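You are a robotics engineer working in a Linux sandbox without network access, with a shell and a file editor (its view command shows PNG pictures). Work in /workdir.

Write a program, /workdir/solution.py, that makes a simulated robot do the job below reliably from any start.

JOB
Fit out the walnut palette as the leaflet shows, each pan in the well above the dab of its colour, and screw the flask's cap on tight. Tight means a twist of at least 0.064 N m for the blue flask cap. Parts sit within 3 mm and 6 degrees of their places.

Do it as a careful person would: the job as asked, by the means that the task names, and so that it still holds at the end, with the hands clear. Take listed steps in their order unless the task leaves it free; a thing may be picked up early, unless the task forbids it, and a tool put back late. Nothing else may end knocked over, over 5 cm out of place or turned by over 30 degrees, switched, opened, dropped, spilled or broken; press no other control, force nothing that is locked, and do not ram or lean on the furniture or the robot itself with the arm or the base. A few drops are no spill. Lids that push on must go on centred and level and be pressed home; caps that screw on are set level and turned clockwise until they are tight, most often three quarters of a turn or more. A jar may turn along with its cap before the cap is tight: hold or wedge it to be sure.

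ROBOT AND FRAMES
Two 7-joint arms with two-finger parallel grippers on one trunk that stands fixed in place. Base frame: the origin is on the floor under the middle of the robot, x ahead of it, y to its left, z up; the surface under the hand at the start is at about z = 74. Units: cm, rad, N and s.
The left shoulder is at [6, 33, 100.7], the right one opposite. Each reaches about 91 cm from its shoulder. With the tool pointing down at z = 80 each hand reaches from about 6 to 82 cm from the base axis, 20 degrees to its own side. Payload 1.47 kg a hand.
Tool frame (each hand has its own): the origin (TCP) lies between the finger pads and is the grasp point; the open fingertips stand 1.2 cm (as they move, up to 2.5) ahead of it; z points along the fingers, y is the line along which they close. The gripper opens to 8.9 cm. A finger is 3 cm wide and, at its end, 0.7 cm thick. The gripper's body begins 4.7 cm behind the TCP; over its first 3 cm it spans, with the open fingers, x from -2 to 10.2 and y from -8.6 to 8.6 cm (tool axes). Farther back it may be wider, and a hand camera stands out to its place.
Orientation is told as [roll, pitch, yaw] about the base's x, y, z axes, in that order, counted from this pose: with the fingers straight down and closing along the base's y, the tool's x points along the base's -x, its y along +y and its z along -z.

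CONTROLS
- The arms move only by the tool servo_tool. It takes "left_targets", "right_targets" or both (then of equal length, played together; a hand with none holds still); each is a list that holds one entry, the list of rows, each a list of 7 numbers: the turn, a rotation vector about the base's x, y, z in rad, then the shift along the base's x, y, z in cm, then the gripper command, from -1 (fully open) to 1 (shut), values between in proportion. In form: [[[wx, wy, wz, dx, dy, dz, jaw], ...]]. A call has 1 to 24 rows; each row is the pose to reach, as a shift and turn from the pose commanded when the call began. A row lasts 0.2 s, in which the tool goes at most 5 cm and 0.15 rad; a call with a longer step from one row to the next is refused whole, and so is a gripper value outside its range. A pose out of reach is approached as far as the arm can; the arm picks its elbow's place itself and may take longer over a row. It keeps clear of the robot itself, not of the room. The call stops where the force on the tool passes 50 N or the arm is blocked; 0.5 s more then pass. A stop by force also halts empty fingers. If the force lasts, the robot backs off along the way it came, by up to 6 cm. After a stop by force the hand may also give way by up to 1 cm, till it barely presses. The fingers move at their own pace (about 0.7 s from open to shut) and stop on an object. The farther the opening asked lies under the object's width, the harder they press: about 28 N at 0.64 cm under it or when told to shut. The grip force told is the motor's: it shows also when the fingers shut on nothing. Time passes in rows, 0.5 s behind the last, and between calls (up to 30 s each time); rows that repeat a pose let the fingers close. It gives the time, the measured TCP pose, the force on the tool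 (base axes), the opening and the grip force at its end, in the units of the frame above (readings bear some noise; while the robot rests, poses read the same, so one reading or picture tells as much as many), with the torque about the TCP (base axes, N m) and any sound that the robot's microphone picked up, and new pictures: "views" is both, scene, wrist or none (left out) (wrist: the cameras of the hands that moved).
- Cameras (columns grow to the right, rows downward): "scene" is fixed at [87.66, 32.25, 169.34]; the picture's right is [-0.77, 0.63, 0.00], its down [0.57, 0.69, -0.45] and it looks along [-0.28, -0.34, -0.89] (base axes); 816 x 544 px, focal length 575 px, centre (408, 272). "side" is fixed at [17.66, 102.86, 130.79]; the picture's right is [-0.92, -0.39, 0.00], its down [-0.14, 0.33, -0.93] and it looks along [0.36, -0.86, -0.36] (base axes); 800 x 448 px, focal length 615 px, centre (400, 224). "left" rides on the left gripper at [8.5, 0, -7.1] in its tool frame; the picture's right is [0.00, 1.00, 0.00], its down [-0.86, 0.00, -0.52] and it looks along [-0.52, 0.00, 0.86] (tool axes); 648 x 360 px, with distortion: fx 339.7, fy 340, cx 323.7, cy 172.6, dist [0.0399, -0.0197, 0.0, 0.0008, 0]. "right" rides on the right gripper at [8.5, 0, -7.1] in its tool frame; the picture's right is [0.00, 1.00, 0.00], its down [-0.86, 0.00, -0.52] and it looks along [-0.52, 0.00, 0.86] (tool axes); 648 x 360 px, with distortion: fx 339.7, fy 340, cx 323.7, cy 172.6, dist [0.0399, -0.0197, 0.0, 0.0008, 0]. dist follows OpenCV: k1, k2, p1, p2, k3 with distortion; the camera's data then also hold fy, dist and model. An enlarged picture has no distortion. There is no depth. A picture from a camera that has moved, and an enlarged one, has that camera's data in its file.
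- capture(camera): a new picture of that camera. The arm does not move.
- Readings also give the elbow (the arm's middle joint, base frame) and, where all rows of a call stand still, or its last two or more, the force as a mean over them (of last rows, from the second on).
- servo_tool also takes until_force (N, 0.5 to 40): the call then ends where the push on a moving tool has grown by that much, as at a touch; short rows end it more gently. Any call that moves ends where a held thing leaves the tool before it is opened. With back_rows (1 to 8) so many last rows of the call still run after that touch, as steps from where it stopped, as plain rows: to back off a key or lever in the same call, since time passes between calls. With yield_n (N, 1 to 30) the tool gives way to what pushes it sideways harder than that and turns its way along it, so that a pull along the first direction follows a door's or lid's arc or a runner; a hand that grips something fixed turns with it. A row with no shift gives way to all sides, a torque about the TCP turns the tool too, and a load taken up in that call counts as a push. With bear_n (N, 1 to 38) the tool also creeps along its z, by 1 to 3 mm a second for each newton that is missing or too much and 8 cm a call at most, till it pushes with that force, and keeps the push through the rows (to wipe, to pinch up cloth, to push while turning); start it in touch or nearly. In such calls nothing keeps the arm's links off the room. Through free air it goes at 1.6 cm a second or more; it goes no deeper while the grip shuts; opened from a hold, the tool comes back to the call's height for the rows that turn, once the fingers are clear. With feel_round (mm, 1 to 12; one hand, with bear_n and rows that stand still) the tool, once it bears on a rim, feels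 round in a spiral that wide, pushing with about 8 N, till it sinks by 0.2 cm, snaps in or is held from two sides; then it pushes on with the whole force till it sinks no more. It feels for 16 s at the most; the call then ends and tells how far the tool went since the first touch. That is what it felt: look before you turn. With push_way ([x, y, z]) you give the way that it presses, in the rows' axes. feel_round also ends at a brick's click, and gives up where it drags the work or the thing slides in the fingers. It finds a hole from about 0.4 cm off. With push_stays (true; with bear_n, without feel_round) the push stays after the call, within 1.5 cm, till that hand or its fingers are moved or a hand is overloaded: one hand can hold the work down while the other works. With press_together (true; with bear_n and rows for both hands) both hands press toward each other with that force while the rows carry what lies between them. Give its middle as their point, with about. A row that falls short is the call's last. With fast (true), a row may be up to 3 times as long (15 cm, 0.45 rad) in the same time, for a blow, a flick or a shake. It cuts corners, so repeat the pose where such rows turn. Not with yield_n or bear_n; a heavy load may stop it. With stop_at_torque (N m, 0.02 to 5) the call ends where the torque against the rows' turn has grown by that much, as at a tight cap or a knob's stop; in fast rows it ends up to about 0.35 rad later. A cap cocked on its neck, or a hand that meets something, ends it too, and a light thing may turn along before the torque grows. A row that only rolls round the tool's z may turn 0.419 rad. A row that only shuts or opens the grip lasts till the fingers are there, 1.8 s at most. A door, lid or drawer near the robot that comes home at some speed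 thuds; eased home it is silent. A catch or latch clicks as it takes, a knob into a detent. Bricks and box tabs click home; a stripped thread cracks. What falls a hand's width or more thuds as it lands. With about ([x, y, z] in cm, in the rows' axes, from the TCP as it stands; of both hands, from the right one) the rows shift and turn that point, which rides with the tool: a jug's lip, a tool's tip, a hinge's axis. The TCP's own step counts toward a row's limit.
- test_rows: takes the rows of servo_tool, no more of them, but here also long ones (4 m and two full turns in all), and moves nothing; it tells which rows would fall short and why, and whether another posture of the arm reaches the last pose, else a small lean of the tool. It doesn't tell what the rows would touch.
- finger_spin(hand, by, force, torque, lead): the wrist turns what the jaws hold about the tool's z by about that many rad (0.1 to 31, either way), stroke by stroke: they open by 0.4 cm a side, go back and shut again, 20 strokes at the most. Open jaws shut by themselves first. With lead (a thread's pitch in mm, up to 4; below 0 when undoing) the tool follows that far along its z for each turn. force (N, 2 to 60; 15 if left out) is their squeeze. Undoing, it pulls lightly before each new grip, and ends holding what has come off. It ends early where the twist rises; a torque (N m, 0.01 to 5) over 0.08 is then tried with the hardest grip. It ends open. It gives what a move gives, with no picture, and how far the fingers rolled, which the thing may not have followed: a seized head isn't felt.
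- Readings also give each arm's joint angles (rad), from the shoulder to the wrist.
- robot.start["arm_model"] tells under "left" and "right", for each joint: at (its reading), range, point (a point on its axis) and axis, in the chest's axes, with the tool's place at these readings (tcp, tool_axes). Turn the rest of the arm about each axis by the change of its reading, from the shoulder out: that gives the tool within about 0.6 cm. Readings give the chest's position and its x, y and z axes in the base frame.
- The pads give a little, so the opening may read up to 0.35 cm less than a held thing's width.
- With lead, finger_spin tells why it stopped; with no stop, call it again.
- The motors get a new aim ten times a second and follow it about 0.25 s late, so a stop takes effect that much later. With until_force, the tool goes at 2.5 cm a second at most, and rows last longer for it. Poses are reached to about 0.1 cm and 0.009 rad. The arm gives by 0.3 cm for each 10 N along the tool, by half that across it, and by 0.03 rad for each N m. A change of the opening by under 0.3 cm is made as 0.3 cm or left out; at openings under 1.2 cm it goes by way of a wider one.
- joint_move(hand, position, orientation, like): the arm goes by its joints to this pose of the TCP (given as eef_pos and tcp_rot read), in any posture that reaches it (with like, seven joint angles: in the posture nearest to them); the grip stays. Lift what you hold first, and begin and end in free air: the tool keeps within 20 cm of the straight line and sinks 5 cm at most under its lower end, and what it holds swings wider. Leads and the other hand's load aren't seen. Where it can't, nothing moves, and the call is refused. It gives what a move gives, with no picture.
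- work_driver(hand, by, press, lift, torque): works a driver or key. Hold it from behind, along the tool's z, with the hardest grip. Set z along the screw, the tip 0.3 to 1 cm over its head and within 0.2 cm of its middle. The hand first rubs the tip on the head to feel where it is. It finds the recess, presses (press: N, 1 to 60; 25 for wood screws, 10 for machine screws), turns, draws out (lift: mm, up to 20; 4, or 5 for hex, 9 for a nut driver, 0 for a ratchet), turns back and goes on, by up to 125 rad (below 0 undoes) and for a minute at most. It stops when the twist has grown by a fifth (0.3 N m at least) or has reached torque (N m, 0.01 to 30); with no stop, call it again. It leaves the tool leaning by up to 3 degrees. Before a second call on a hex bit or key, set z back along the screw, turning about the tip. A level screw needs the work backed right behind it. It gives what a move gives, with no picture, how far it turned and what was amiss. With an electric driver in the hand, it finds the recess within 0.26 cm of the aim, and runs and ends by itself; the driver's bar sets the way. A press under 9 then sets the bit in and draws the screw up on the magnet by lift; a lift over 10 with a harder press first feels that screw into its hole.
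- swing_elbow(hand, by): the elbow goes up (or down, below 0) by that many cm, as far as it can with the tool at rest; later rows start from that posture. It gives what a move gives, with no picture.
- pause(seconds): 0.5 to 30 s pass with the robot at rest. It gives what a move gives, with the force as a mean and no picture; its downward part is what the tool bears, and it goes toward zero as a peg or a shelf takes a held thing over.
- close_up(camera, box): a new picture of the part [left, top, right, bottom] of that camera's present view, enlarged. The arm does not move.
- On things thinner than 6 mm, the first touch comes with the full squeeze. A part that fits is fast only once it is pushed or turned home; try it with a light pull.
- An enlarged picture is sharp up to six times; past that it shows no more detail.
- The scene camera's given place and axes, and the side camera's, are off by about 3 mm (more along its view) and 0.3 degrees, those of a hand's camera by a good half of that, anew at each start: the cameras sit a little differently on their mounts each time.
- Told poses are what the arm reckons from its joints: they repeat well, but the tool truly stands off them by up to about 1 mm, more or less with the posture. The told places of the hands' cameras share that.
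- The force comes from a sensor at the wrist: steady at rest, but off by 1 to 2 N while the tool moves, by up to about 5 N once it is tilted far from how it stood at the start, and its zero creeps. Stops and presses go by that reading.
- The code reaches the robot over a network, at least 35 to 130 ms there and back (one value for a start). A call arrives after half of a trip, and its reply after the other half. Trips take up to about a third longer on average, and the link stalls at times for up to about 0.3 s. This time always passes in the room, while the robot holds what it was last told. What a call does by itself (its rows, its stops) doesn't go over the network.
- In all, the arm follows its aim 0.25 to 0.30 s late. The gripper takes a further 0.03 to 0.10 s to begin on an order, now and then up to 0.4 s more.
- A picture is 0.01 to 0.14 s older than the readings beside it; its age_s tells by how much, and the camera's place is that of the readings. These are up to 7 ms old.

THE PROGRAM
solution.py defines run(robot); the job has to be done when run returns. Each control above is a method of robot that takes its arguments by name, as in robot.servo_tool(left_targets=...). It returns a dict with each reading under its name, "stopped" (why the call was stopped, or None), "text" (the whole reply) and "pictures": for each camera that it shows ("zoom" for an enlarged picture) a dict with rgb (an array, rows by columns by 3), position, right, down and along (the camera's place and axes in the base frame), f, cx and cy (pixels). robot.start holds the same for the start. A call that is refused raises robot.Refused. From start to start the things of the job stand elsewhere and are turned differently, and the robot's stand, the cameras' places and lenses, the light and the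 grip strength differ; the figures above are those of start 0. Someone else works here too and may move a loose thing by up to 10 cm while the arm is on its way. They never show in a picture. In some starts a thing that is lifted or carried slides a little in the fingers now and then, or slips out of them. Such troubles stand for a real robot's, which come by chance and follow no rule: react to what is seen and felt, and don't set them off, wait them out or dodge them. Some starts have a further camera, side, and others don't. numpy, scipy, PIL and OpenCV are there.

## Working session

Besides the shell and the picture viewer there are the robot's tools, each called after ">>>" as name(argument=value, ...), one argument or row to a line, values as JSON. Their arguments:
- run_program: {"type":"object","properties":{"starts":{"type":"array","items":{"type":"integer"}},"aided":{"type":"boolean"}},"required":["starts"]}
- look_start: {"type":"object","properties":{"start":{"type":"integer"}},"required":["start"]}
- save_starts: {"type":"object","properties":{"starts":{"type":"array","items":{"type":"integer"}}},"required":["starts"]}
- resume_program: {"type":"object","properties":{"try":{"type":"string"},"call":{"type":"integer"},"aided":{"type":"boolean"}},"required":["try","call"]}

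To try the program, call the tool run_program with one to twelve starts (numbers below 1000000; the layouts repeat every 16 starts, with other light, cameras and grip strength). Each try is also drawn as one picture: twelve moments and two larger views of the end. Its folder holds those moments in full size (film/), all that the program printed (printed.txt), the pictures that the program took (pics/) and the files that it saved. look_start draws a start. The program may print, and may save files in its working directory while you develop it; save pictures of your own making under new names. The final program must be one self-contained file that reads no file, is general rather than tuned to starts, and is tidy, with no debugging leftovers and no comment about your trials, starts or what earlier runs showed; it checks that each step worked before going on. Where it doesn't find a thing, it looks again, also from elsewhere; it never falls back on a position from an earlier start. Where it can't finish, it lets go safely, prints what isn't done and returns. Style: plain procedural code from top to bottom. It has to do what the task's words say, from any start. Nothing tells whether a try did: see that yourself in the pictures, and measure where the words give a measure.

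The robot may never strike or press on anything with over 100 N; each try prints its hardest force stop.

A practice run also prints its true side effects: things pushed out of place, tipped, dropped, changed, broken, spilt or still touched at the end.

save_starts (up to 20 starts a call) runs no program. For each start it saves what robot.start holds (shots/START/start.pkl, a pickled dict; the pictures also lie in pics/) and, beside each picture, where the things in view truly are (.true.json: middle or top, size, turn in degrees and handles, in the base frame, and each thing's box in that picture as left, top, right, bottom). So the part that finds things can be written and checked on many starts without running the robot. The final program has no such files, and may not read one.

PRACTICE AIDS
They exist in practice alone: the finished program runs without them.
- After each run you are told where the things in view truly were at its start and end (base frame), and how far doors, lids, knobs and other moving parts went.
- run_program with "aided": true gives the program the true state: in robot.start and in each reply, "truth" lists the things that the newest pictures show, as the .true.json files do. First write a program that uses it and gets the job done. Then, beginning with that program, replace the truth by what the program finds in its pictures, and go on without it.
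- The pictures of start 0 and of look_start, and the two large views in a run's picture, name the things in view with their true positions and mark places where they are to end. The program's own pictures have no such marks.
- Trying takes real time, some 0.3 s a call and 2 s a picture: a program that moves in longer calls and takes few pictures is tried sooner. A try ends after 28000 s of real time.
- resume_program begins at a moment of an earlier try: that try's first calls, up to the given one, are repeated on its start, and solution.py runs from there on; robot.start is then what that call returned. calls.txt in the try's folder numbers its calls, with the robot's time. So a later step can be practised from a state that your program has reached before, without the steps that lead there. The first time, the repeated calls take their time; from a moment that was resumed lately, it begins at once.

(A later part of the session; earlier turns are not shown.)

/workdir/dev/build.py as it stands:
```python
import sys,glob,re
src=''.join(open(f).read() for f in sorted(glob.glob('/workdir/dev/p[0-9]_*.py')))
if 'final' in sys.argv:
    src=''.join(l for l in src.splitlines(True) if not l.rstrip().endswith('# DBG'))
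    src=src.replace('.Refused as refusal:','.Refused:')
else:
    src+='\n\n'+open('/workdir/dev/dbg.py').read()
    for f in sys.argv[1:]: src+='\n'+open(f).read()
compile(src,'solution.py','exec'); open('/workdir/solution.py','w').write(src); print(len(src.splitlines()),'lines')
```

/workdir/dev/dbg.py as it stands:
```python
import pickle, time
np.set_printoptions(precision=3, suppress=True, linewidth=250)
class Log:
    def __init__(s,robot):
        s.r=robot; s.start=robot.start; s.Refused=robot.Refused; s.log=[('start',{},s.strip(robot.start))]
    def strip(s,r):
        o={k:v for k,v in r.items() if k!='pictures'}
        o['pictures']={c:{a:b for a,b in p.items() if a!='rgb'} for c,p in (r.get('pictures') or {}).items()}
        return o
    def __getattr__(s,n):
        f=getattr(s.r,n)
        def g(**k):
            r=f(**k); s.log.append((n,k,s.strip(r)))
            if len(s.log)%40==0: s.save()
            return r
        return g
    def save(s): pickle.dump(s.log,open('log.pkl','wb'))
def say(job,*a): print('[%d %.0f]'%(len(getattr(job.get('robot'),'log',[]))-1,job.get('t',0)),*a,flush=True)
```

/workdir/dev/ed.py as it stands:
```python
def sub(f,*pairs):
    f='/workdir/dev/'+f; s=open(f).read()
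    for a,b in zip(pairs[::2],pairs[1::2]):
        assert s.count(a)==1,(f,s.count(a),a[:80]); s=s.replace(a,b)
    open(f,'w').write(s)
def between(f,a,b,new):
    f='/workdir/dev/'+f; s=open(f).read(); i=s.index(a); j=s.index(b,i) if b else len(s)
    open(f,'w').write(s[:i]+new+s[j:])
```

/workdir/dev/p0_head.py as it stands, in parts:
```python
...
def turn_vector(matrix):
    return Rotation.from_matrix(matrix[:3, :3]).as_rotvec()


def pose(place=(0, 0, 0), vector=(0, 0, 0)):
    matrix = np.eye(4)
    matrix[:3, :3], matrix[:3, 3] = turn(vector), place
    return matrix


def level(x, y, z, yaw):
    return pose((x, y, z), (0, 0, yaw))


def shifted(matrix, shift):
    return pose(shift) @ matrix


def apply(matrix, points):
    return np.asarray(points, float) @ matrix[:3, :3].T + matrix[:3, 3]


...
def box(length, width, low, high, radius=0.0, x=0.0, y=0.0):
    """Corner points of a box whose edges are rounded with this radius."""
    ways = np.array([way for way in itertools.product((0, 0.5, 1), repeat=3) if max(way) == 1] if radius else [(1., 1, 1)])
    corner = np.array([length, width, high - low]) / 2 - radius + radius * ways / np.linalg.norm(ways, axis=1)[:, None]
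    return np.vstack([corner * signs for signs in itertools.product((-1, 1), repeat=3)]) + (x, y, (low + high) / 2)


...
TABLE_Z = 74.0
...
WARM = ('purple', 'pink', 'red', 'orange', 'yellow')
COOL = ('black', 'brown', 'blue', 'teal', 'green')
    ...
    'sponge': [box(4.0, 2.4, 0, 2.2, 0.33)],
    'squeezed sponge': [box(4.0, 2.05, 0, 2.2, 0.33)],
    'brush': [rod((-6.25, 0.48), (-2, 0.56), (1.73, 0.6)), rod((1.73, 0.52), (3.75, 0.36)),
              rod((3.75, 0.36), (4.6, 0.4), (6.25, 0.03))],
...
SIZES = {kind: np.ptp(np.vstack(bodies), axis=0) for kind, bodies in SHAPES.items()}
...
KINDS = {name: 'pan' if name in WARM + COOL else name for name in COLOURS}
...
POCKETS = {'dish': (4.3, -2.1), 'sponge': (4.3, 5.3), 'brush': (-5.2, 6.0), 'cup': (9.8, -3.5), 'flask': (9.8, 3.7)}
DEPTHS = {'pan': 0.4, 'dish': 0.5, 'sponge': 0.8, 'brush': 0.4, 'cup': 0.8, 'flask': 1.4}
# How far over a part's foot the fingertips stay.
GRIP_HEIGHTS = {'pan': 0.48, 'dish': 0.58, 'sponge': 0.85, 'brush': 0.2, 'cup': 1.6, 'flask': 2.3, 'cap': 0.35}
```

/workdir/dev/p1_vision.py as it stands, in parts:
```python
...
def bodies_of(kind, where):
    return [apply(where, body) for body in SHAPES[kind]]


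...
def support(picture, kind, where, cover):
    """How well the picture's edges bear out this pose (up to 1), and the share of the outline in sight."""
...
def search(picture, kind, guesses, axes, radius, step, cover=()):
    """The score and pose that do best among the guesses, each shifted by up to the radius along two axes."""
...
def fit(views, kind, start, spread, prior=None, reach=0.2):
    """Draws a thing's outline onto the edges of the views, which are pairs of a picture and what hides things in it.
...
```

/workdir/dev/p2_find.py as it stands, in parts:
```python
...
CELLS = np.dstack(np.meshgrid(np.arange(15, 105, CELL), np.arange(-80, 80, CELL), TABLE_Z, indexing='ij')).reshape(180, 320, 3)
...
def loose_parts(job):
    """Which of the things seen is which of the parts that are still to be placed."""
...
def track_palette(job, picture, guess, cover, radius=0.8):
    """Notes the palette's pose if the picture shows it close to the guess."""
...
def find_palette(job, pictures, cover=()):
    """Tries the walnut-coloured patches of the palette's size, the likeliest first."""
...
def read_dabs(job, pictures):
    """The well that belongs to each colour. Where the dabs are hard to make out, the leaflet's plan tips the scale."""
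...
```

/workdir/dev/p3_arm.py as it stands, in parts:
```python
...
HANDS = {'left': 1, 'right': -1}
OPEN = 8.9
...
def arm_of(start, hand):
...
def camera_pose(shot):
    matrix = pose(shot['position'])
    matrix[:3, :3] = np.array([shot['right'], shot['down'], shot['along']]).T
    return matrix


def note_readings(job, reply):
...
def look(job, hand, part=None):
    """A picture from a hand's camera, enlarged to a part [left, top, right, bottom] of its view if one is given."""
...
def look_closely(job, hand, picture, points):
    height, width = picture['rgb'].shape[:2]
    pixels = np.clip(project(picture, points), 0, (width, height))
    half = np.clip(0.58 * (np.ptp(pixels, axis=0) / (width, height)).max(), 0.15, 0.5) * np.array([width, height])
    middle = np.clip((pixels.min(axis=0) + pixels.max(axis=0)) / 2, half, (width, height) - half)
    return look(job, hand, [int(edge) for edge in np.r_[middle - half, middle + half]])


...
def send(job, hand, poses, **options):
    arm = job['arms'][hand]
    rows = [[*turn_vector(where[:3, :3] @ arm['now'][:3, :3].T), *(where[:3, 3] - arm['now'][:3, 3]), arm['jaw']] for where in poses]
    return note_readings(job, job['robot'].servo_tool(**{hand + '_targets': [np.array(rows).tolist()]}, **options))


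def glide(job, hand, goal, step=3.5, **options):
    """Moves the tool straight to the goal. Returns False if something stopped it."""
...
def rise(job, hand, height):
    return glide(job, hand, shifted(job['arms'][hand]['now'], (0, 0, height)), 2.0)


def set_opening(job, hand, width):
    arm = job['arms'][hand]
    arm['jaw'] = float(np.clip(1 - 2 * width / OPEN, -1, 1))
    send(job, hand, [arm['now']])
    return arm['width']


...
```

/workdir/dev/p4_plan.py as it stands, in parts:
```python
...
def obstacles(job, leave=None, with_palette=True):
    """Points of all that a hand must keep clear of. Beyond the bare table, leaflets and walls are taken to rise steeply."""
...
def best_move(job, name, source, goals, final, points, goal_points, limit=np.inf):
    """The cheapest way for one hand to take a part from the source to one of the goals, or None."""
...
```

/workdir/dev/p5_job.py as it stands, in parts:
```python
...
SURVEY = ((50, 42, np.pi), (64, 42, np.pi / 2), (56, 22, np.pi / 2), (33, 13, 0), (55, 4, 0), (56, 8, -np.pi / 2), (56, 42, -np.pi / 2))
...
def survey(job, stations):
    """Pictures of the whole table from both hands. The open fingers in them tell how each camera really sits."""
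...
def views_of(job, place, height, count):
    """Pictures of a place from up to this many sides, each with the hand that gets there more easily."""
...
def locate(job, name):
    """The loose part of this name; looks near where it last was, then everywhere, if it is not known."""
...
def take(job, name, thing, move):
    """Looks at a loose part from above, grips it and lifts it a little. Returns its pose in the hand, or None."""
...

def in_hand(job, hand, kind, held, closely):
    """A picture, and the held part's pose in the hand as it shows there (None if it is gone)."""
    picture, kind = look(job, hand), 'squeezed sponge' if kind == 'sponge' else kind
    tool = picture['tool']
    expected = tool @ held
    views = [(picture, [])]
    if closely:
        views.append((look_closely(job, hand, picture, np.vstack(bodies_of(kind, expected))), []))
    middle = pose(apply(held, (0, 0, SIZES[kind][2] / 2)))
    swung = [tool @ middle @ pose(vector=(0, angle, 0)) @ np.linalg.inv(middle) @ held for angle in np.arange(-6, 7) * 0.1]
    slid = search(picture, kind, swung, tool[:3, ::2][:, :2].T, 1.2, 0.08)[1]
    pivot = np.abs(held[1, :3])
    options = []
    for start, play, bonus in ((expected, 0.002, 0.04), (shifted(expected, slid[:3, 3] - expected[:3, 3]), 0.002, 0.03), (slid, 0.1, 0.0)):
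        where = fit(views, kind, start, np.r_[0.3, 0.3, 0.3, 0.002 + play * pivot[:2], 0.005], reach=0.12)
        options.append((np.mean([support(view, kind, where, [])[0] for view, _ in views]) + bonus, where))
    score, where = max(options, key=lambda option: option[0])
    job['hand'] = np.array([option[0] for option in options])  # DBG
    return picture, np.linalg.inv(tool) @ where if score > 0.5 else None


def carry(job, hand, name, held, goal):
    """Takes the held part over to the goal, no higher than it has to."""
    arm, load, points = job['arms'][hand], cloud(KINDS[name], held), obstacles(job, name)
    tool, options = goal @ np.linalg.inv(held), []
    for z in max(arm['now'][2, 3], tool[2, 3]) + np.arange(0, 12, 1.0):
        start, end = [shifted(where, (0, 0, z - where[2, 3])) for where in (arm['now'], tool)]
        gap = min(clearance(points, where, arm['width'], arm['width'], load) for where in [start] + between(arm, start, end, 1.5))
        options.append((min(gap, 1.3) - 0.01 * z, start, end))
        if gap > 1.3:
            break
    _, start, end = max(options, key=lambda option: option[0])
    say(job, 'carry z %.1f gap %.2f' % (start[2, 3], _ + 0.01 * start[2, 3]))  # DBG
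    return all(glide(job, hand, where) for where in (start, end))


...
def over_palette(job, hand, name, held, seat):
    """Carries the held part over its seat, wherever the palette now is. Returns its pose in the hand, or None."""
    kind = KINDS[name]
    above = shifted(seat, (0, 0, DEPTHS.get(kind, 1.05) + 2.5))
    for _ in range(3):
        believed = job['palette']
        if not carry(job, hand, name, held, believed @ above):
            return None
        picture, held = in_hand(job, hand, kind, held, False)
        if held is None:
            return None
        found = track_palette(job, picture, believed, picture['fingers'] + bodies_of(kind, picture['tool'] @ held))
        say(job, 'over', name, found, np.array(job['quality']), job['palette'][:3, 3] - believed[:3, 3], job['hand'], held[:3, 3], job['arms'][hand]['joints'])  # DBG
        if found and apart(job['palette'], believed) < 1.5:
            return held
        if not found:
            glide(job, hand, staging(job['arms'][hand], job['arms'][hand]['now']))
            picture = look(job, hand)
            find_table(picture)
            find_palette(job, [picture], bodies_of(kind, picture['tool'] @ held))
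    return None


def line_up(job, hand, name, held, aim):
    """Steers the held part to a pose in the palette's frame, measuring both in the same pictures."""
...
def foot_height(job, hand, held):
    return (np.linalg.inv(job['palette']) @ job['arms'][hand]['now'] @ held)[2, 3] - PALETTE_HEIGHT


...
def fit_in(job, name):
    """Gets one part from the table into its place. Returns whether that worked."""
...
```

View /workdir/tmp/o.png

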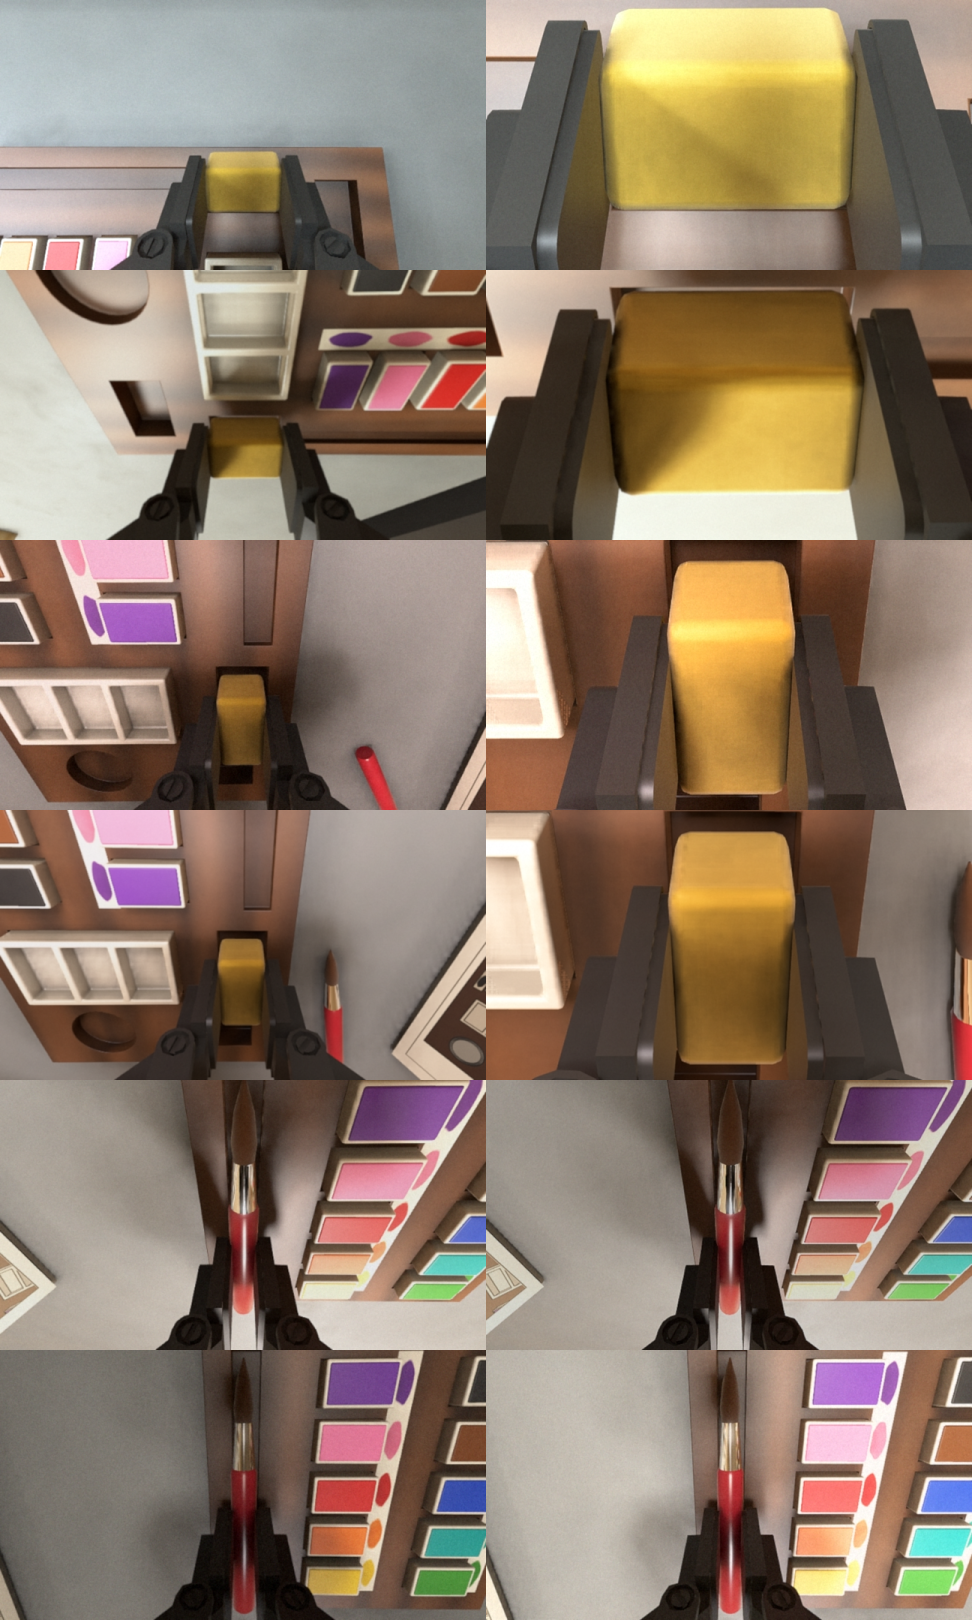

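```bash
cd /workdir && python3 - <<'E'
exec(open('/workdir/dev/ed.py').read())
sub('p0_head.py',"""    'squeezed sponge': [box(4.0, 2.05, 0, 2.2, 0.33)],
""","""    'sponge squeezed across': [box(4.0, 2.1, 0, 2.2, 0.33)],
    'sponge squeezed along': [box(3.65, 2.4, 0, 2.2, 0.33)],
""","'dish': 0.5, 'sponge': 0.8, 'brush': 0.4, 'cup': 0.8, 'flask': 1.4}","'dish': 0.4, 'sponge': 0.8, 'brush': 0.4, 'cup': 0.8, 'flask': 1.4, 'cap': 0.55}",
"{'pan': 0.48, 'dish': 0.58, 'sponge': 0.85,","{'pan': 0.53, 'dish': 0.6, 'sponge': 0.95,")
between('p5_job.py',"def in_hand","def carry",'''def in_hand(job, hand, kind, held, closely):
    """A picture, and the held part's pose in the hand as it shows there (None if it is gone)."""
    picture, pivot = look(job, hand), np.abs(held[1, :3])
    tool = picture['tool']
    expected = tool @ held
    # The size in the picture tells the depth of a part in the hand, unless it is soft or seen end-on.
    depth = 0.002 if kind in ('sponge', 'brush') else 0.3
    if kind == 'sponge':
        kind = 'sponge squeezed along' if pivot[0] > 0.5 else 'sponge squeezed across'
    views = [(picture, [])]
    if closely:
        views.append((look_closely(job, hand, picture, np.vstack(bodies_of(kind, expected))), []))
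    middle = pose(apply(held, (0, 0, SIZES[kind][2] / 2)))
    swung = [tool @ middle @ pose(vector=(0, angle, 0)) @ np.linalg.inv(middle) @ held for angle in np.arange(-6, 7) * 0.1]
    slid = search(picture, kind, swung, tool[:3, ::2][:, :2].T, 1.2, 0.08)[1]
    options = []
    for start, play, bonus in ((expected, 0.002, 0.08), (shifted(expected, slid[:3, 3] - expected[:3, 3]), 0.002, 0.02), (slid, 0.1, 0.0)):
        where = fit(views, kind, start, np.r_[0.3, 0.3, depth, 0.002 + play * pivot[:2], 0.005], reach=0.15)
        options.append((np.mean([support(view, kind, where, [])[0] for view, _ in views]) + bonus, where))
    score, where = max(options, key=lambda option: option[0])
    job['hand'] = np.array([option[0] for option in options]); job['slid'] = np.r_[(np.linalg.inv(expected) @ where)[:3, 3], turn_vector(np.linalg.inv(expected) @ where)]  # DBG
    return picture, np.linalg.inv(tool) @ where if score > 0.5 else None


''')
sub('p5_job.py',"job['hand'], held[:3, 3], job['arms'][hand]['joints'])  # DBG","job['hand'], 'slid', job['slid'])  # DBG")
E
cat > dev/exp1.py <<'E'
RNG=np.random.default_rng()
def insert(job, hand, name, held, seat):
    kind, arm = KINDS[name], job['arms'][hand]
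    depth = DEPTHS[kind]
    def foot():
        look(job,hand); return foot_height(job,hand,held)
    for trial in range(6):
        bias = RNG.uniform(-0.1,0.1,2)+(-0.02,0) if trial<2 else np.array([-0.02,0])
        aside = job['palette'][:2, :2].T @ arm['now'][:2, :2] @ bias
        held = line_up(job, hand, name, held, shifted(seat, (*aside, depth + 0.2)))
        if held is None: return None
        glide(job, hand, shifted(arm['now'], (0, 0, -foot_height(job, hand, held) - depth - 0.12)), 0.15, until_force=3.0)
        f=[foot()]; way=RNG.choice(['helix','bear']); p0=job['palette']
        if f[0]>-0.3:
            ang=np.arange(1,25)*np.pi/3
            if way=='helix':
                rad=np.minimum(0.05+0.01*np.arange(24),0.11)*np.minimum(1,(23-np.arange(24))/3)
                down=np.minimum(np.arange(1,25)/20,1)*(f[0]+depth+0.1)
                r=send(job,hand,[shifted(arm['now'],(a*np.cos(b),a*np.sin(b),-c)) for a,b,c in zip(rad,ang,down)],until_force=9.0)
            else:
                rad=np.minimum(0.03+0.01*np.arange(24),0.12)*np.minimum(1,(23-np.arange(24))/3)
                r=send(job,hand,[shifted(arm['now'],(a*np.cos(b),a*np.sin(b),0)) for a,b in zip(rad,ang)],bear_n=3.0)
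            pic=look(job,hand); f.append(foot_height(job,hand,held))
            track_palette(job,pic,job['palette'],pic['fingers']+bodies_of(kind,pic['tool']@held),0.3)
            say(job,'EXP',name,way,bias,np.array(f),'tip %.2f'%(held[2,3]-2.467),'pal',job['palette'][:2,3]-p0[:2,3],r[hand+'_contact_force'],(r['stopped'] or '')[:40])
        else: say(job,'EXP',name,'straight',bias,np.array(f))
        if f[-1]<-0.3 and trial>=1: return held
        rise(job, hand, 0.3 - foot_height(job, hand, held))
    return held

def drop(job,name,local):
    thing=locate(job,name)
    if not thing: return
    kind=KINDS[name]; spot=job['palette']@level(*local,0,0); points=obstacles(job,name)
    goals=[level(*spot[:2,3],TABLE_Z+5,a) for a in RNG.uniform(0,6.28,4)]
    move=best_move(job,name,thing['pose'],goals,False,points,points)
    if not move: say(job,'no move',name); return
    hand=move['hand']; held=take(job,name,thing,move)
    if held is None: return
    arm=job['arms'][hand]
    goal=shifted(move['goal'],(0,0,3.5 if name=='cap' else 1.0))
    carry(job,hand,name,held,goal)
    if RNG.random()<0.6: glide(job,hand,arm['now']@pose(vector=(RNG.uniform(-.3,.3),RNG.uniform(-.35,.35),0)))
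    at=(arm['now']@held)[:3,3]
    set_opening(job,hand,OPEN); job['held']=None
    rise(job,hand,5)
    n0=len(job['robot'].log)
    for p in views_of(job,pose(at),18,4): pass
    DROPS.append(dict(name=name,at=at,calls=(n0,len(job['robot'].log)),palette=job['palette'],placed=dict(job['placed']),seats=job['seats'],arms={h:dict(a) for h,a in job['arms'].items()},loose={n:t['pose'] for n,t in loose_parts(job).items()}))
    pickle.dump(DROPS,open('drops.pkl','wb')); job['robot'].save()
    say(job,'DROP',name,at)
DROPS=[]
def run(robot):
    robot = Log(robot)
    job = {'robot': robot, 'arms': {hand: arm_of(robot.start, hand) for hand in HANDS}, 'things': [], 'placed': {}, 'last': {},
           'held': None, 'seen': np.zeros(CELLS.shape[:2], int), 'bare': np.zeros(CELLS.shape[:2], int)}
    note_readings(job, robot.start)
    for hand, arm in job['arms'].items():
        arm.update(jaw=-1.0, offset=np.zeros(3), mount=np.linalg.inv(arm['now']) @ camera_pose(robot.start['pictures'][hand]))
    pictures = survey(job, SURVEY)
    find_palette(job, pictures)
    job['seats'] = dict(POCKETS, **read_dabs(job, pictures))
    for name in (WARM+COOL)[:7]: fit_in(job,name)
    pans=[(-8,1),(-8.5,-5),(-1.5,-2),(-4,8),(-13,-2),(-4,-8)]; RNG.shuffle(pans)
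    others=[(4.5,-2),(4.5,5.5),(11,4),(10.5,-4),(4,-9.5),(-10,8),(17,0)]; RNG.shuffle(others)
    for name,local in list(zip(COOL[2:],pans))+list(zip(('sponge','cup','dish','cap','flask'),others))+[('brush',(-5,6))]:
        try: drop(job,name,np.array(local)+RNG.uniform(-1,1,2))
        except Exception as e:
            import traceback; say(job,traceback.format_exc())
    robot.save(); print(' '*2500)
E
python3 dev/build.py dev/exp1.py
```

```text
1247 lines
```

>>> run_program(
  starts=[12,13,14,15,17,19],
  aided=true,
)

```text
start 12: the program ran to its end; ended at 949 s after 652 calls; force stops 0; side effects: none; picture: runs/013_start12/film.png
truly, at the start (base frame, cm): walnut palette middle [42.6, 4.6, 75.0], turned -145.0 degrees; yellow whole pan middle [41.2, 23.1, 74.6], turned 20.0 degrees; orange whole pan middle [54.6, 33.9, 74.6], turned -17.0 degrees; red whole pan middle [72.3, 15.8, 74.6], turned 122.0 degrees; pink whole pan middle [68.0, 40.0, 74.6], turned 57.0 degrees; purple whole pan middle [66.0, 29.7, 74.6], turned 54.0 degrees; green whole pan middle [56.7, 24.4, 74.6], turned 94.0 degrees; teal whole pan middle [38.4, 28.7, 74.6], turned -158.0 degrees; blue whole pan middle [61.2, 9.9, 74.6], turned -55.0 degrees; brown whole pan middle [63.1, 21.6, 74.6], turned -75.0 degrees; black whole pan middle [47.8, 43.7, 74.6], turned 149.0 degrees; china mixing dish middle [56.7, -14.0, 74.7], turned -78.0 degrees; blotting sponge middle [64.6, -5.4, 75.1], turned 100.0 degrees; steel water cup middle [35.9, -19.0, 75.6], turned 7.0 degrees; water flask middle [51.1, -29.2, 77.2], turned -43.0 degrees; travel brush middle [73.3, -13.1, 74.6], turned 82.0 degrees
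truly, at the end (base frame, cm): walnut palette middle [42.4, 4.7, 75.0], turned -145.0 degrees; yellow whole pan middle [51.6, 9.4, 76.2], turned 34.0 degrees; orange whole pan middle [49.5, 7.9, 76.2], turned 35.0 degrees; red whole pan middle [47.5, 6.6, 76.2], turned 35.0 degrees; pink whole pan middle [45.4, 5.1, 76.2], turned 35.0 degrees; purple whole pan middle [43.3, 3.7, 76.2], turned 35.0 degrees; green whole pan middle [50.6, 21.2, 74.6], turned 81.0 degrees; teal whole pan middle [41.1, 13.2, 76.6], turned -94.0 degrees; blue whole pan middle [50.4, 11.7, 76.9], turned -64.0 degrees; brown whole pan middle [42.1, 9.9, 76.2], turned -144.0 degrees; black whole pan middle [40.1, 8.5, 76.2], turned 35.0 degrees; china mixing dish middle [34.3, 13.2, 74.7], turned 98.0 degrees; blotting sponge middle [55.0, 0.4, 75.2], turned -156.0 degrees; steel water cup middle [32.4, 1.9, 76.8], turned 114.0 degrees; water flask middle [34.1, 19.9, 75.2], turned 84.0 degrees; travel brush middle [50.5, 1.7, 76.9], turned 137.0 degrees

start 13: the program ran to its end; ended at 886 s after 624 calls; force stops 0; side effects: none; picture: runs/013_start13/film.png
truly, at the start (base frame, cm): walnut palette middle [60.6, -11.9, 75.0], turned 173.0 degrees; yellow whole pan middle [37.0, 16.7, 74.6], turned 33.0 degrees; orange whole pan middle [64.6, 12.9, 74.6], turned -79.0 degrees; red whole pan middle [68.0, 5.1, 74.6], turned 83.0 degrees; pink whole pan middle [60.1, 1.4, 74.6], turned -118.0 degrees; purple whole pan middle [50.7, 11.3, 74.6], turned 28.0 degrees; green whole pan middle [47.9, -27.2, 74.6], turned -106.0 degrees; teal whole pan middle [56.3, 16.4, 74.6], turned 90.0 degrees; blue whole pan middle [75.3, 11.6, 74.6], turned -119.0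 degrees; brown whole pan middle [43.7, -0.2, 74.6], turned 95.0 degrees; black whole pan middle [31.6, 3.8, 74.6], turned -31.0 degrees; china mixing dish middle [37.5, -19.9, 74.7], turned -14.0 degrees; blotting sponge middle [58.1, -50.5, 75.1], turned 70.0 degrees; steel water cup middle [29.9, -35.2, 75.6], turned 40.0 degrees; water flask middle [49.5, -55.3, 77.2], turned 49.0 degrees; travel brush middle [56.6, -35.0, 74.6], turned -136.0 degrees
truly, at the end (base frame, cm): walnut palette middle [60.8, -11.9, 75.0], turned 173.0 degrees; yellow whole pan middle [70.8, -14.4, 76.2], turned 173.0 degrees; orange whole pan middle [68.3, -14.1, 76.2], turned 173.0 degrees; red whole pan middle [65.8, -13.8, 76.2], turned -7.0 degrees; pink whole pan middle [63.3, -13.5, 76.2], turned 173.0 degrees; purple whole pan middle [60.8, -13.1, 76.2], turned -7.0 degrees; green whole pan middle [69.0, -11.6, 77.0], turned -62.0 degrees; teal whole pan middle [69.1, -7.0, 76.6], turned 164.0 degrees; blue whole pan middle [62.7, -19.4, 76.6], turned -41.0 degrees; brown whole pan middle [64.0, -7.8, 76.2], turned -7.0 degrees; black whole pan middle [61.5, -7.4, 76.2], turned -7.0 degrees; china mixing dish middle [42.9, -8.7, 74.7], turned 8.0 degrees; blotting sponge middle [74.0, -21.9, 75.1], turned 71.0 degrees; steel water cup middle [56.3, -14.9, 77.6], turned 78.0 degrees; water flask middle [49.1, -53.2, 75.2], turned -68.0 degrees; travel brush middle [65.5, -19.1, 76.8], turned -126.0 degrees

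start 14: the program ran to its end; ended at 888 s after 583 calls; force stops 0; side effects: none; picture: runs/013_start14/film.png
truly, at the start (base frame, cm): walnut palette middle [56.1, -4.7, 75.0], turned -95.0 degrees; yellow whole pan middle [32.3, 13.6, 74.6], turned -172.0 degrees; orange whole pan middle [68.4, 25.6, 74.6], turned 7.0 degrees; red whole pan middle [50.1, 15.2, 74.6], turned 159.0 degrees; pink whole pan middle [71.7, 19.4, 74.6], turned -101.0 degrees; purple whole pan middle [55.3, 18.7, 74.6], turned 26.0 degrees; green whole pan middle [33.3, -9.1, 74.6], turned -69.0 degrees; teal whole pan middle [58.3, 30.5, 74.6], turned -167.0 degrees; blue whole pan middle [66.8, 15.9, 74.6], turned 131.0 degrees; brown whole pan middle [51.7, 28.0, 74.6], turned -110.0 degrees; black whole pan middle [72.2, 9.2, 74.6], turned -48.0 degrees; china mixing dish middle [57.9, -32.3, 74.7], turned 138.0 degrees; blotting sponge middle [49.1, -32.6, 75.1], turned -141.0 degrees; steel water cup middle [68.1, -32.3, 75.6], turned 70.0 degrees; water flask middle [60.2, 13.2, 77.2], turned -160.0 degrees; travel brush middle [70.7, -1.5, 74.6], turned -120.0 degrees
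truly, at the end (base frame, cm):

start 15: the program ran to its end; ended at 864 s after 583 calls; force stops 0; side effects: none; picture: runs/013_start15/film.png
truly, at the start (base frame, cm): walnut palette middle [47.8, -10.8, 75.0], turned 164.0 degrees; yellow whole pan middle [58.0, 26.4, 74.6], turned 73.0 degrees; orange whole pan middle [48.4, 8.6, 74.6], turned -157.0 degrees; red whole pan middle [54.2, 4.9, 74.6], turned 88.0 degrees; pink whole pan middle [60.4, 18.3, 74.6], turned -129.0 degrees; purple whole pan middle [68.6, -2.6, 74.6], turned -125.0 degrees; green whole pan middle [75.8, 8.4, 74.6], turned -125.0 degrees; teal whole pan middle [35.9, 18.2, 74.6], turned 123.0 degrees; blue whole pan middle [65.7, -14.7, 74.6], turned -145.0 degrees; brown whole pan middle [43.9, 6.0, 74.6], turned -29.0 degrees; black whole pan middle [61.7, 8.4, 74.6], turned -120.0 degrees; china mixing dish middle [71.8, -10.3, 74.7], turned -6.0 degrees; blotting sponge middle [47.5, -38.0, 75.1], turned -89.0 degrees; steel water cup middle [69.7, -32.7, 75.6], turned 163.0 degrees; water flask middle [65.7, -24.7, 77.2], turned 176.0 degrees; travel brush middle [64.3, -49.8, 74.6], turned -33.0 degrees
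truly, at the end (base frame, cm): walnut palette middle [47.8, -10.8, 75.0], turned 164.0 degrees; yellow whole pan middle [57.2, -15.0, 76.2], turned -17.0 degrees; orange whole pan middle [54.8, -14.3, 76.2], turned 164.0 degrees; red whole pan middle [52.4, -13.5, 76.2], turned -16.0 degrees; pink whole pan middle [50.0, -12.9, 76.2], turned 164.0 degrees; purple whole pan middle [47.6, -12.2, 76.2], turned 164.0 degrees; green whole pan middle [70.5, 10.2, 74.6], turned -123.0 degrees; teal whole pan middle [45.8, -26.3, 74.6], turned -66.0 degrees; blue whole pan middle [53.1, 3.6, 74.6], turned -13.0 degrees; brown whole pan middle [51.6, -7.2, 76.2], turned -16.0 degrees; black whole pan middle [49.3, -6.6, 76.2], turned 164.0 degrees; china mixing dish middle [45.0, -7.5, 77.1], turned 18.0 degrees; blotting sponge middle [54.0, -23.8, 75.2], turned -22.0 degrees; steel water cup middle [31.1, -6.9, 75.6], turned 139.0 degrees; water flask middle [60.4, 0.9, 75.2], turned 146.0 degrees; travel brush middle [64.3, -49.8, 74.6], turned -33.0 degrees

start 17: the program ran to its end; ended at 859 s after 624 calls; force stops 0; side effects: none; picture: runs/013_start17/film.png
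truly, at the start (base frame, cm): walnut palette middle [43.2, -17.2, 75.0], turned -179.0 degrees; yellow whole pan middle [37.0, 1.9, 74.6], turned 118.0 degrees; orange whole pan middle [49.0, 24.1, 74.6], turned 16.0 degrees; red whole pan middle [39.9, 8.7, 74.6], turned 4.0 degrees; pink whole pan middle [54.3, 3.0, 74.6], turned 57.0 degrees; purple whole pan middle [68.8, -13.3, 74.6], turned 8.0 degrees; green whole pan middle [48.9, 16.1, 74.6], turned -41.0 degrees; teal whole pan middle [59.8, -8.0, 74.6], turned -70.0 degrees; blue whole pan middle [72.1, 18.1, 74.6], turned 119.0 degrees; brown whole pan middle [49.9, 8.5, 74.6], turned 75.0 degrees; black whole pan middle [68.0, 11.2, 74.6], turned -148.0 degrees; china mixing dish middle [54.7, -46.0, 74.7], turned 168.0 degrees; blotting sponge middle [44.8, -35.9, 75.1], turned -129.0 degrees; steel water cup middle [75.7, -48.6, 75.6], turned 72.0 degrees; water flask middle [57.4, -32.0, 77.2], turned -4.0 degrees; travel brush middle [68.9, -35.2, 74.6], turned 120.0 degrees
truly, at the end (base frame, cm): walnut palette middle [43.1, -17.2, 75.0], turned -179.0 degrees; yellow whole pan middle [53.4, -18.3, 76.2], turned 1.0 degrees; orange whole pan middle [50.9, -18.4, 76.2], turned 1.0 degrees; red whole pan middle [48.3, -18.4, 76.2], turned 2.0 degrees; pink whole pan middle [45.8, -18.5, 76.2], turned 1.0 degrees; purple whole pan middle [43.4, -18.5, 76.2], turned 1.0 degrees; green whole pan middle [43.9, -31.4, 74.6], turned -144.0 degrees; teal whole pan middle [39.3, -3.7, 74.6], turned 162.0 degrees; blue whole pan middle [52.3, -10.0, 76.6], turned -134.0 degrees; brown whole pan middle [45.7, -12.6, 76.2], turned 1.0 degrees; black whole pan middle [43.3, -12.7, 76.2], turned -179.0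 degrees; china mixing dish middle [31.3, -20.7, 76.7], turned -112.0 degrees; blotting sponge middle [44.7, -35.9, 75.1], turned -129.0 degrees; steel water cup middle [38.7, -22.3, 77.3], turned 172.0 degrees; water flask middle [37.9, -7.5, 76.2], turned 96.0 degrees; travel brush middle [43.7, -28.6, 75.6], turned 126.0 degrees

start 19: the program ran to its end; ended at 1042 s after 674 calls; force stops 0; side effects: none; picture: runs/013_start19/film.png
truly, at the start (base frame, cm): walnut palette middle [65.3, 5.2, 75.0], turned -91.0 degrees; yellow whole pan middle [79.2, 10.7, 74.6], turned 59.0 degrees; orange whole pan middle [79.5, 40.2, 74.6], turned 160.0 degrees; red whole pan middle [49.6, 27.2, 74.6], turned -106.0 degrees; pink whole pan middle [68.0, 29.2, 74.6], turned 153.0 degrees; purple whole pan middle [54.4, 32.3, 74.6], turned 172.0 degrees; green whole pan middle [75.8, 33.0, 74.6], turned -60.0 degrees; teal whole pan middle [77.4, 27.7, 74.6], turned 44.0 degrees; blue whole pan middle [61.8, 40.2, 74.6], turned 116.0 degrees; brown whole pan middle [59.4, 23.6, 74.6], turned -72.0 degrees; black whole pan middle [77.7, 21.5, 74.6], turned 148.0 degrees; china mixing dish middle [48.2, 7.0, 74.7], turned -147.0 degrees; blotting sponge middle [59.9, -25.5, 75.1], turned -113.0 degrees; steel water cup middle [43.7, -12.3, 75.6], turned -129.0 degrees; water flask middle [80.1, -26.3, 77.2], turned -56.0 degrees; travel brush middle [62.0, -15.9, 74.6], turned -38.0 degrees
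truly, at the end (base frame, cm): walnut palette middle [65.0, 5.4, 75.0], turned -91.0 degrees; yellow whole pan middle [66.4, 15.6, 76.2], turned 90.0 degrees; orange whole pan middle [66.4, 13.1, 76.2], turned -91.0 degrees; red whole pan middle [66.3, 10.5, 76.2], turned -91.0 degrees; pink whole pan middle [66.4, 8.1, 76.2], turned 89.0 degrees; purple whole pan middle [66.3, 5.6, 76.2], turned 89.0 degrees; green whole pan middle [65.7, 13.4, 77.4], turned -31.0 degrees; teal whole pan middle [64.0, 6.3, 76.9], turned 133.0 degrees; blue whole pan middle [59.3, 16.3, 76.6], turned 58.0 degrees; brown whole pan middle [60.5, 8.1, 76.2], turned -91.0 degrees; black whole pan middle [60.5, 5.6, 76.2], turned 89.0 degrees; china mixing dish middle [74.8, 18.8, 75.6], turned -142.0 degrees; blotting sponge middle [70.3, 0.4, 77.1], turned -120.0 degrees; steel water cup middle [70.8, -6.6, 77.6], turned -108.0 degrees; water flask middle [47.8, -5.9, 75.2], turned 71.0 degrees; travel brush middle [73.7, 13.2, 76.4], turned -1.0 degrees
```

```bash
cd /workdir; grep -h EXP runs/013_start*/printed.txt | grep -v straight | cut -d' ' -f4- | sort -k2,2 -s | cut -c1-150; grep -h EXP runs/013_start*/printed.txt | grep -c straight; grep "stop \|Trace\|no move\|Error\|no grip" runs/013_start*/printed.txt | grep -v EXP | cut -c1-200; df -h /workdir | tail -1
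```

```text
pink bear [-0.006 -0.083] [-0.034 -0.348] tip 0.38 pal [0.039 0.022] [-1.8, 2.1, 3.9] 
orange bear [-0.061  0.097] [-0.064 -0.393] tip 0.50 pal [ 0.008 -0.019] [0.4, 0.2, 2.6] 
black bear [0.058 0.053] [-0.002 -0.083] tip 0.74 pal [-0.    -0.019] [3.1, 0.5, 4.0] 
brown bear [-0.042 -0.03 ] [-0.109 -0.398] tip 0.43 pal [-0.001  0.023] [-0.2, -0.3, 3.3] 
purple bear [-0.019 -0.031] [-0.136 -0.482] tip 0.65 pal [0.031 0.004] [-0.8, -1.6, 4.6] 
red bear [0.071 0.042] [-0.089 -0.413] tip 0.83 pal [0.041 0.001] [-3.0, 0.7, 4.1] 
yellow bear [-0.063 -0.   ] [-0.028 -0.332] tip 0.50 pal [0.05  0.005] [-0.5, 0.0, 3.2] 
black bear [ 0.055 -0.064] [-0.079 -0.457] tip 0.59 pal [0.021 0.022] [-0.3, -1.2, 3.4] 
black bear [-0.112 -0.036] [-0.131 -0.463] tip 0.57 pal [0.008 0.001] [-1.9, -2.6, 4.7] 
brown bear [0.067 0.012] [-0.065 -0.438] tip 0.58 pal [ 0.017 -0.007] [-2.7, -1.2, 5.1] 
purple bear [0.075 0.099] [-0.072 -0.064] tip 0.93 pal [0.046 0.006] [-0.1, -2.1, 3.6] 
pink bear [-0.041 -0.059] [-0.249 -0.559] tip 0.63 pal [-0.021  0.055] [0.1, 2.0, 4.3] 
pink bear [-0.057  0.089] [-0.086 -0.431] tip 0.51 pal [ 0.036 -0.012] [-1.5, -0.8, 3.4] 
orange bear [-0.046 -0.069] [-0.069 -0.387] tip 0.56 pal [0.004 0.036] [-3.0, 1.8, 5.0] 
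orange bear [-0.036 -0.044] [-0.127 -0.418] tip 0.57 pal [-0.034  0.013] [-1.7, 0.9, 4.6] 
red bear [-0.067 -0.084] [-0.047 -0.443] tip 0.64 pal [0.018 0.011] [-0.6, -1.2, 2.5] 
orange bear [0.001 0.08 ] [-0.1   -0.452] tip 0.46 pal [ 0.022 -0.034] [-1.7, 2.0, 2.6] 
black bear [ 0.034 -0.075] [-0.208 -0.482] tip 0.63 pal [0.018 0.005] [-0.8, -0.1, 3.7] 
brown bear [-0.038  0.013] [-0.139 -0.462] tip 0.50 pal [ 0.026 -0.015] [-1.5, 0.9, 3.5] 
purple bear [-0.027  0.092] [-0.036 -0.405] tip 0.50 pal [-0.039 -0.009] [-0.3, 0.0, 2.9] 
purple bear [ 0.077 -0.059] [-0.158 -0.468] tip 0.53 pal [-0.036 -0.012] [-0.4, -0.2, 2.9] 
red bear [0.014 0.058] [-0.149 -0.486] tip 0.61 pal [ 0.018 -0.043] [-0.7, 0.4, 2.4] 
black bear [0.068 0.07 ] [-0.085 -0.112] tip 0.69 pal [0.004 0.007] [-2.3, 2.5, 3.5] 
brown bear [-0.051  0.072] [-0.049 -0.411] tip 0.57 pal [0.011 0.021] [-1.1, 1.4, 3.7] 
brown bear [-0.104 -0.096] [-0.11 -0.45] tip 0.59 pal [0.003 0.012] [0.1, 1.1, 4.2] 
pink bear [0.058 0.06 ] [-0.166 -0.436] tip 0.57 pal [-0.035 -0.013] [0.5, 0.6, 3.5] 
red bear [0.035 0.056] [-0.184 -0.463] tip 0.63 pal [-0.028  0.01 ] [0.7, 0.3, 3.2] 
orange bear [0.058 0.029] [-0.079 -0.374] tip 0.60 pal [0.009 0.027] [-1.4, -3.3, 3.5] 
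yellow bear [0.019 0.071] [-0.126 -0.498] tip 0.64 pal [0.071 0.017] [-0.4, -2.3, 3.2] 
brown bear [-0.108  0.007] [-0.172 -0.493] tip 0.60 pal [0.001 0.029] [-1.0, 1.3, 3.3] 
purple helix [0.067 0.057] [-0.138 -0.417] tip 0.51 pal [-0.066 -0.005] [1.7, 1.7, 0.3] 
red helix [0.039 0.006] [-0.107 -0.418] tip 0.51 pal [-0.017 -0.011] [1.2, 2.1, 2.8] 
red helix [0.072 0.057] [-0.145 -0.437] tip 0.52 pal [-0.051  0.019] [2.2, 1.5, 0.6] 
orange helix [-0.008  0.071] [-0.055 -0.412] tip 0.50 pal [ 0.031 -0.01 ] [-0.5, 0.8, 3.1] 
yellow helix [-0.025  0.053] [ 0.036 -0.173] tip 0.46 pal [0.013 0.013] [-1.6, 1.2, 0.7] stopped in row 14 (left hand): the force
yellow helix [-0.027 -0.025] [-0.064 -0.372] tip 0.48 pal [ 0.009 -0.016] [0.2, 0.3, 2.9] 
brown helix [-0.028 -0.093] [-0.097 -0.391] tip 0.42 pal [-0.009  0.041] [0.5, -0.5, 3.0] 
purple helix [-0.034  0.003] [-0.135 -0.446] tip 0.65 pal [ 0.016 -0.005] [-0.7, 0.0, 0.1] 
pink helix [0.078 0.077] [-0.045 -0.056] tip 0.57 pal [0.017 0.016] [-0.7, 0.1, 7.5] 
pink helix [-0.038 -0.034] [-0.129 -0.415] tip 0.54 pal [0.017 0.024] [-0.3, -0.9, 2.5] 
yellow helix [-0.089  0.052] [-0.055 -0.145] tip 0.51 pal [-0.023 -0.001] [0.4, -0.5, -0.2] stopped in row 20 (right hand): the forc
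red helix [0.007 0.061] [-0.149 -0.47 ] tip 0.59 pal [ 0.023 -0.009] [-1.2, 0.0, 0.4] 
red helix [ 0.027 -0.087] [-0.17  -0.454] tip 0.59 pal [-0.042 -0.002] [0.5, -1.0, -0.1] 
yellow helix [-0.081  0.086] [-0.223 -0.466] tip 0.69 pal [-0.002  0.016] [-0.3, -0.3, -0.2] 
purple helix [ 0.08  -0.065] [-0.054 -0.053] tip 0.63 pal [ 0.008 -0.012] [-0.3, -0.2, 0.7] stopped in row 19 (right hand): the forc
pink helix [-0.073  0.05 ] [-0.023 -0.361] tip 0.39 pal [-0.023  0.007] [-0.5, 1.1, 3.3] 
pink helix [0.015 0.054] [-0.142 -0.476] tip 0.52 pal [-0.022  0.016] [-1.8, 2.1, 0.0] 
pink helix [-0.117  0.071] [-0.052 -0.39 ] tip 0.52 pal [-0.018 -0.02 ] [0.8, 3.2, 3.1] 
yellow helix [ 0.063 -0.078] [-0.001 -0.399] tip 0.48 pal [0.014 0.042] [-0.3, -0.2, 2.8] 
purple helix [-0.021 -0.021] [-0.161 -0.462] tip 0.63 pal [0.018 0.001] [0.4, -0.1, 0.6] 
purple helix [-0.015  0.095] [-0.167 -0.453] tip 0.59 pal [-0.122 -0.016] [0.5, -1.0, 0.4] 
red helix [-0.116 -0.044] [-0.185 -0.455] tip 0.59 pal [0.011 0.018] [-0.6, -1.4, 0.8] 
yellow helix [0.053 0.006] [-0.2   -0.474] tip 0.64 pal [-0.046 -0.006] [-0.4, -3.5, 0.5] 
black helix [0.059 0.057] [-0.067 -0.449] tip 0.78 pal [-0.009 -0.005] [-1.3, 1.8, 2.4] 
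black helix [-0.028  0.068] [-0.198 -0.465] tip 0.78 pal [-0.023  0.004] [0.3, -1.1, 0.4] 
29
runs/013_start12/printed.txt:[44 103] stop left stopped in row 1 (left hand): the held thing left the tool; the commanded pose is now the measured one [65.47 29.18 81.57] [43.545  3.612 81.423] [ 0.04
runs/013_start12/printed.txt:[403 554] stop left stopped in row 4 (left hand): the held thing left the tool; the commanded pose is now the measured one [50.04 16.7  82.86] [42.824  8.119 82.8  ] [ 0.2
runs/013_start13/printed.txt:[567 812] stop right stopped in row 6 (right hand): the held thing left the tool; the commanded pose is now the measured one [ 49.44 -36.69  84.73] [ 49.504 -15.129  84.64
runs/013_start14/printed.txt:[260 377] stop left stopped in row 7 (left hand): the held thing left the tool; the commanded pose is now the measured one [51.87  7.75 81.43] [51.75  -1.038 81.444] [ 0.4
runs/013_start14/printed.txt:[334 502] stop left stopped in row 6 (left hand): the held thing left the tool; the commanded pose is now the measured one [60.42 16.74 84.89] [63.346 -1.533 84.8  ] [ 0.1
runs/013_start14/printed.txt:[438 659] no grip [ 0.024 -0.027  0.022]
runs/013_start15/printed.txt:[362 502] no grip [0.003 0.023 0.062]
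runs/013_start17/printed.txt:[146 223] no grip [-0.04  -0.004  0.043]
runs/013_start17/printed.txt:[422 568] stop right stopped in row 1 (right hand): the held thing left the tool; the commanded pose is now the measured one [ 44.8  -35.85  77.86] [ 44.85 -35.86  77.88] 
runs/013_start17/printed.txt:[423 569] stop right stopped in row 2 (right hand): the held thing left the tool; the commanded pose is now the measured one [ 44.79 -35.88  82.8 ] [ 44.8   -35.85   82.79
runs/013_start19/printed.txt:[43 101] stop left stopped in row 2 (left hand): the held thing left the tool; the commanded pose is now the measured one [54.53 32.21 81.59] [54.48  32.21  81.547] [ 0.02
runs/013_start19/printed.txt:[73 156] no grip [-0.014  0.041  0.033]
runs/013_start19/printed.txt:[129 229] stop left stopped in row 6 (left hand): the held thing left the tool; the commanded pose is now the measured one [67.14 17.53 81.46] [66.618  8.09  81.565] [ 0.1
/dev/vda        252G  3.0G   79G   4% /
```

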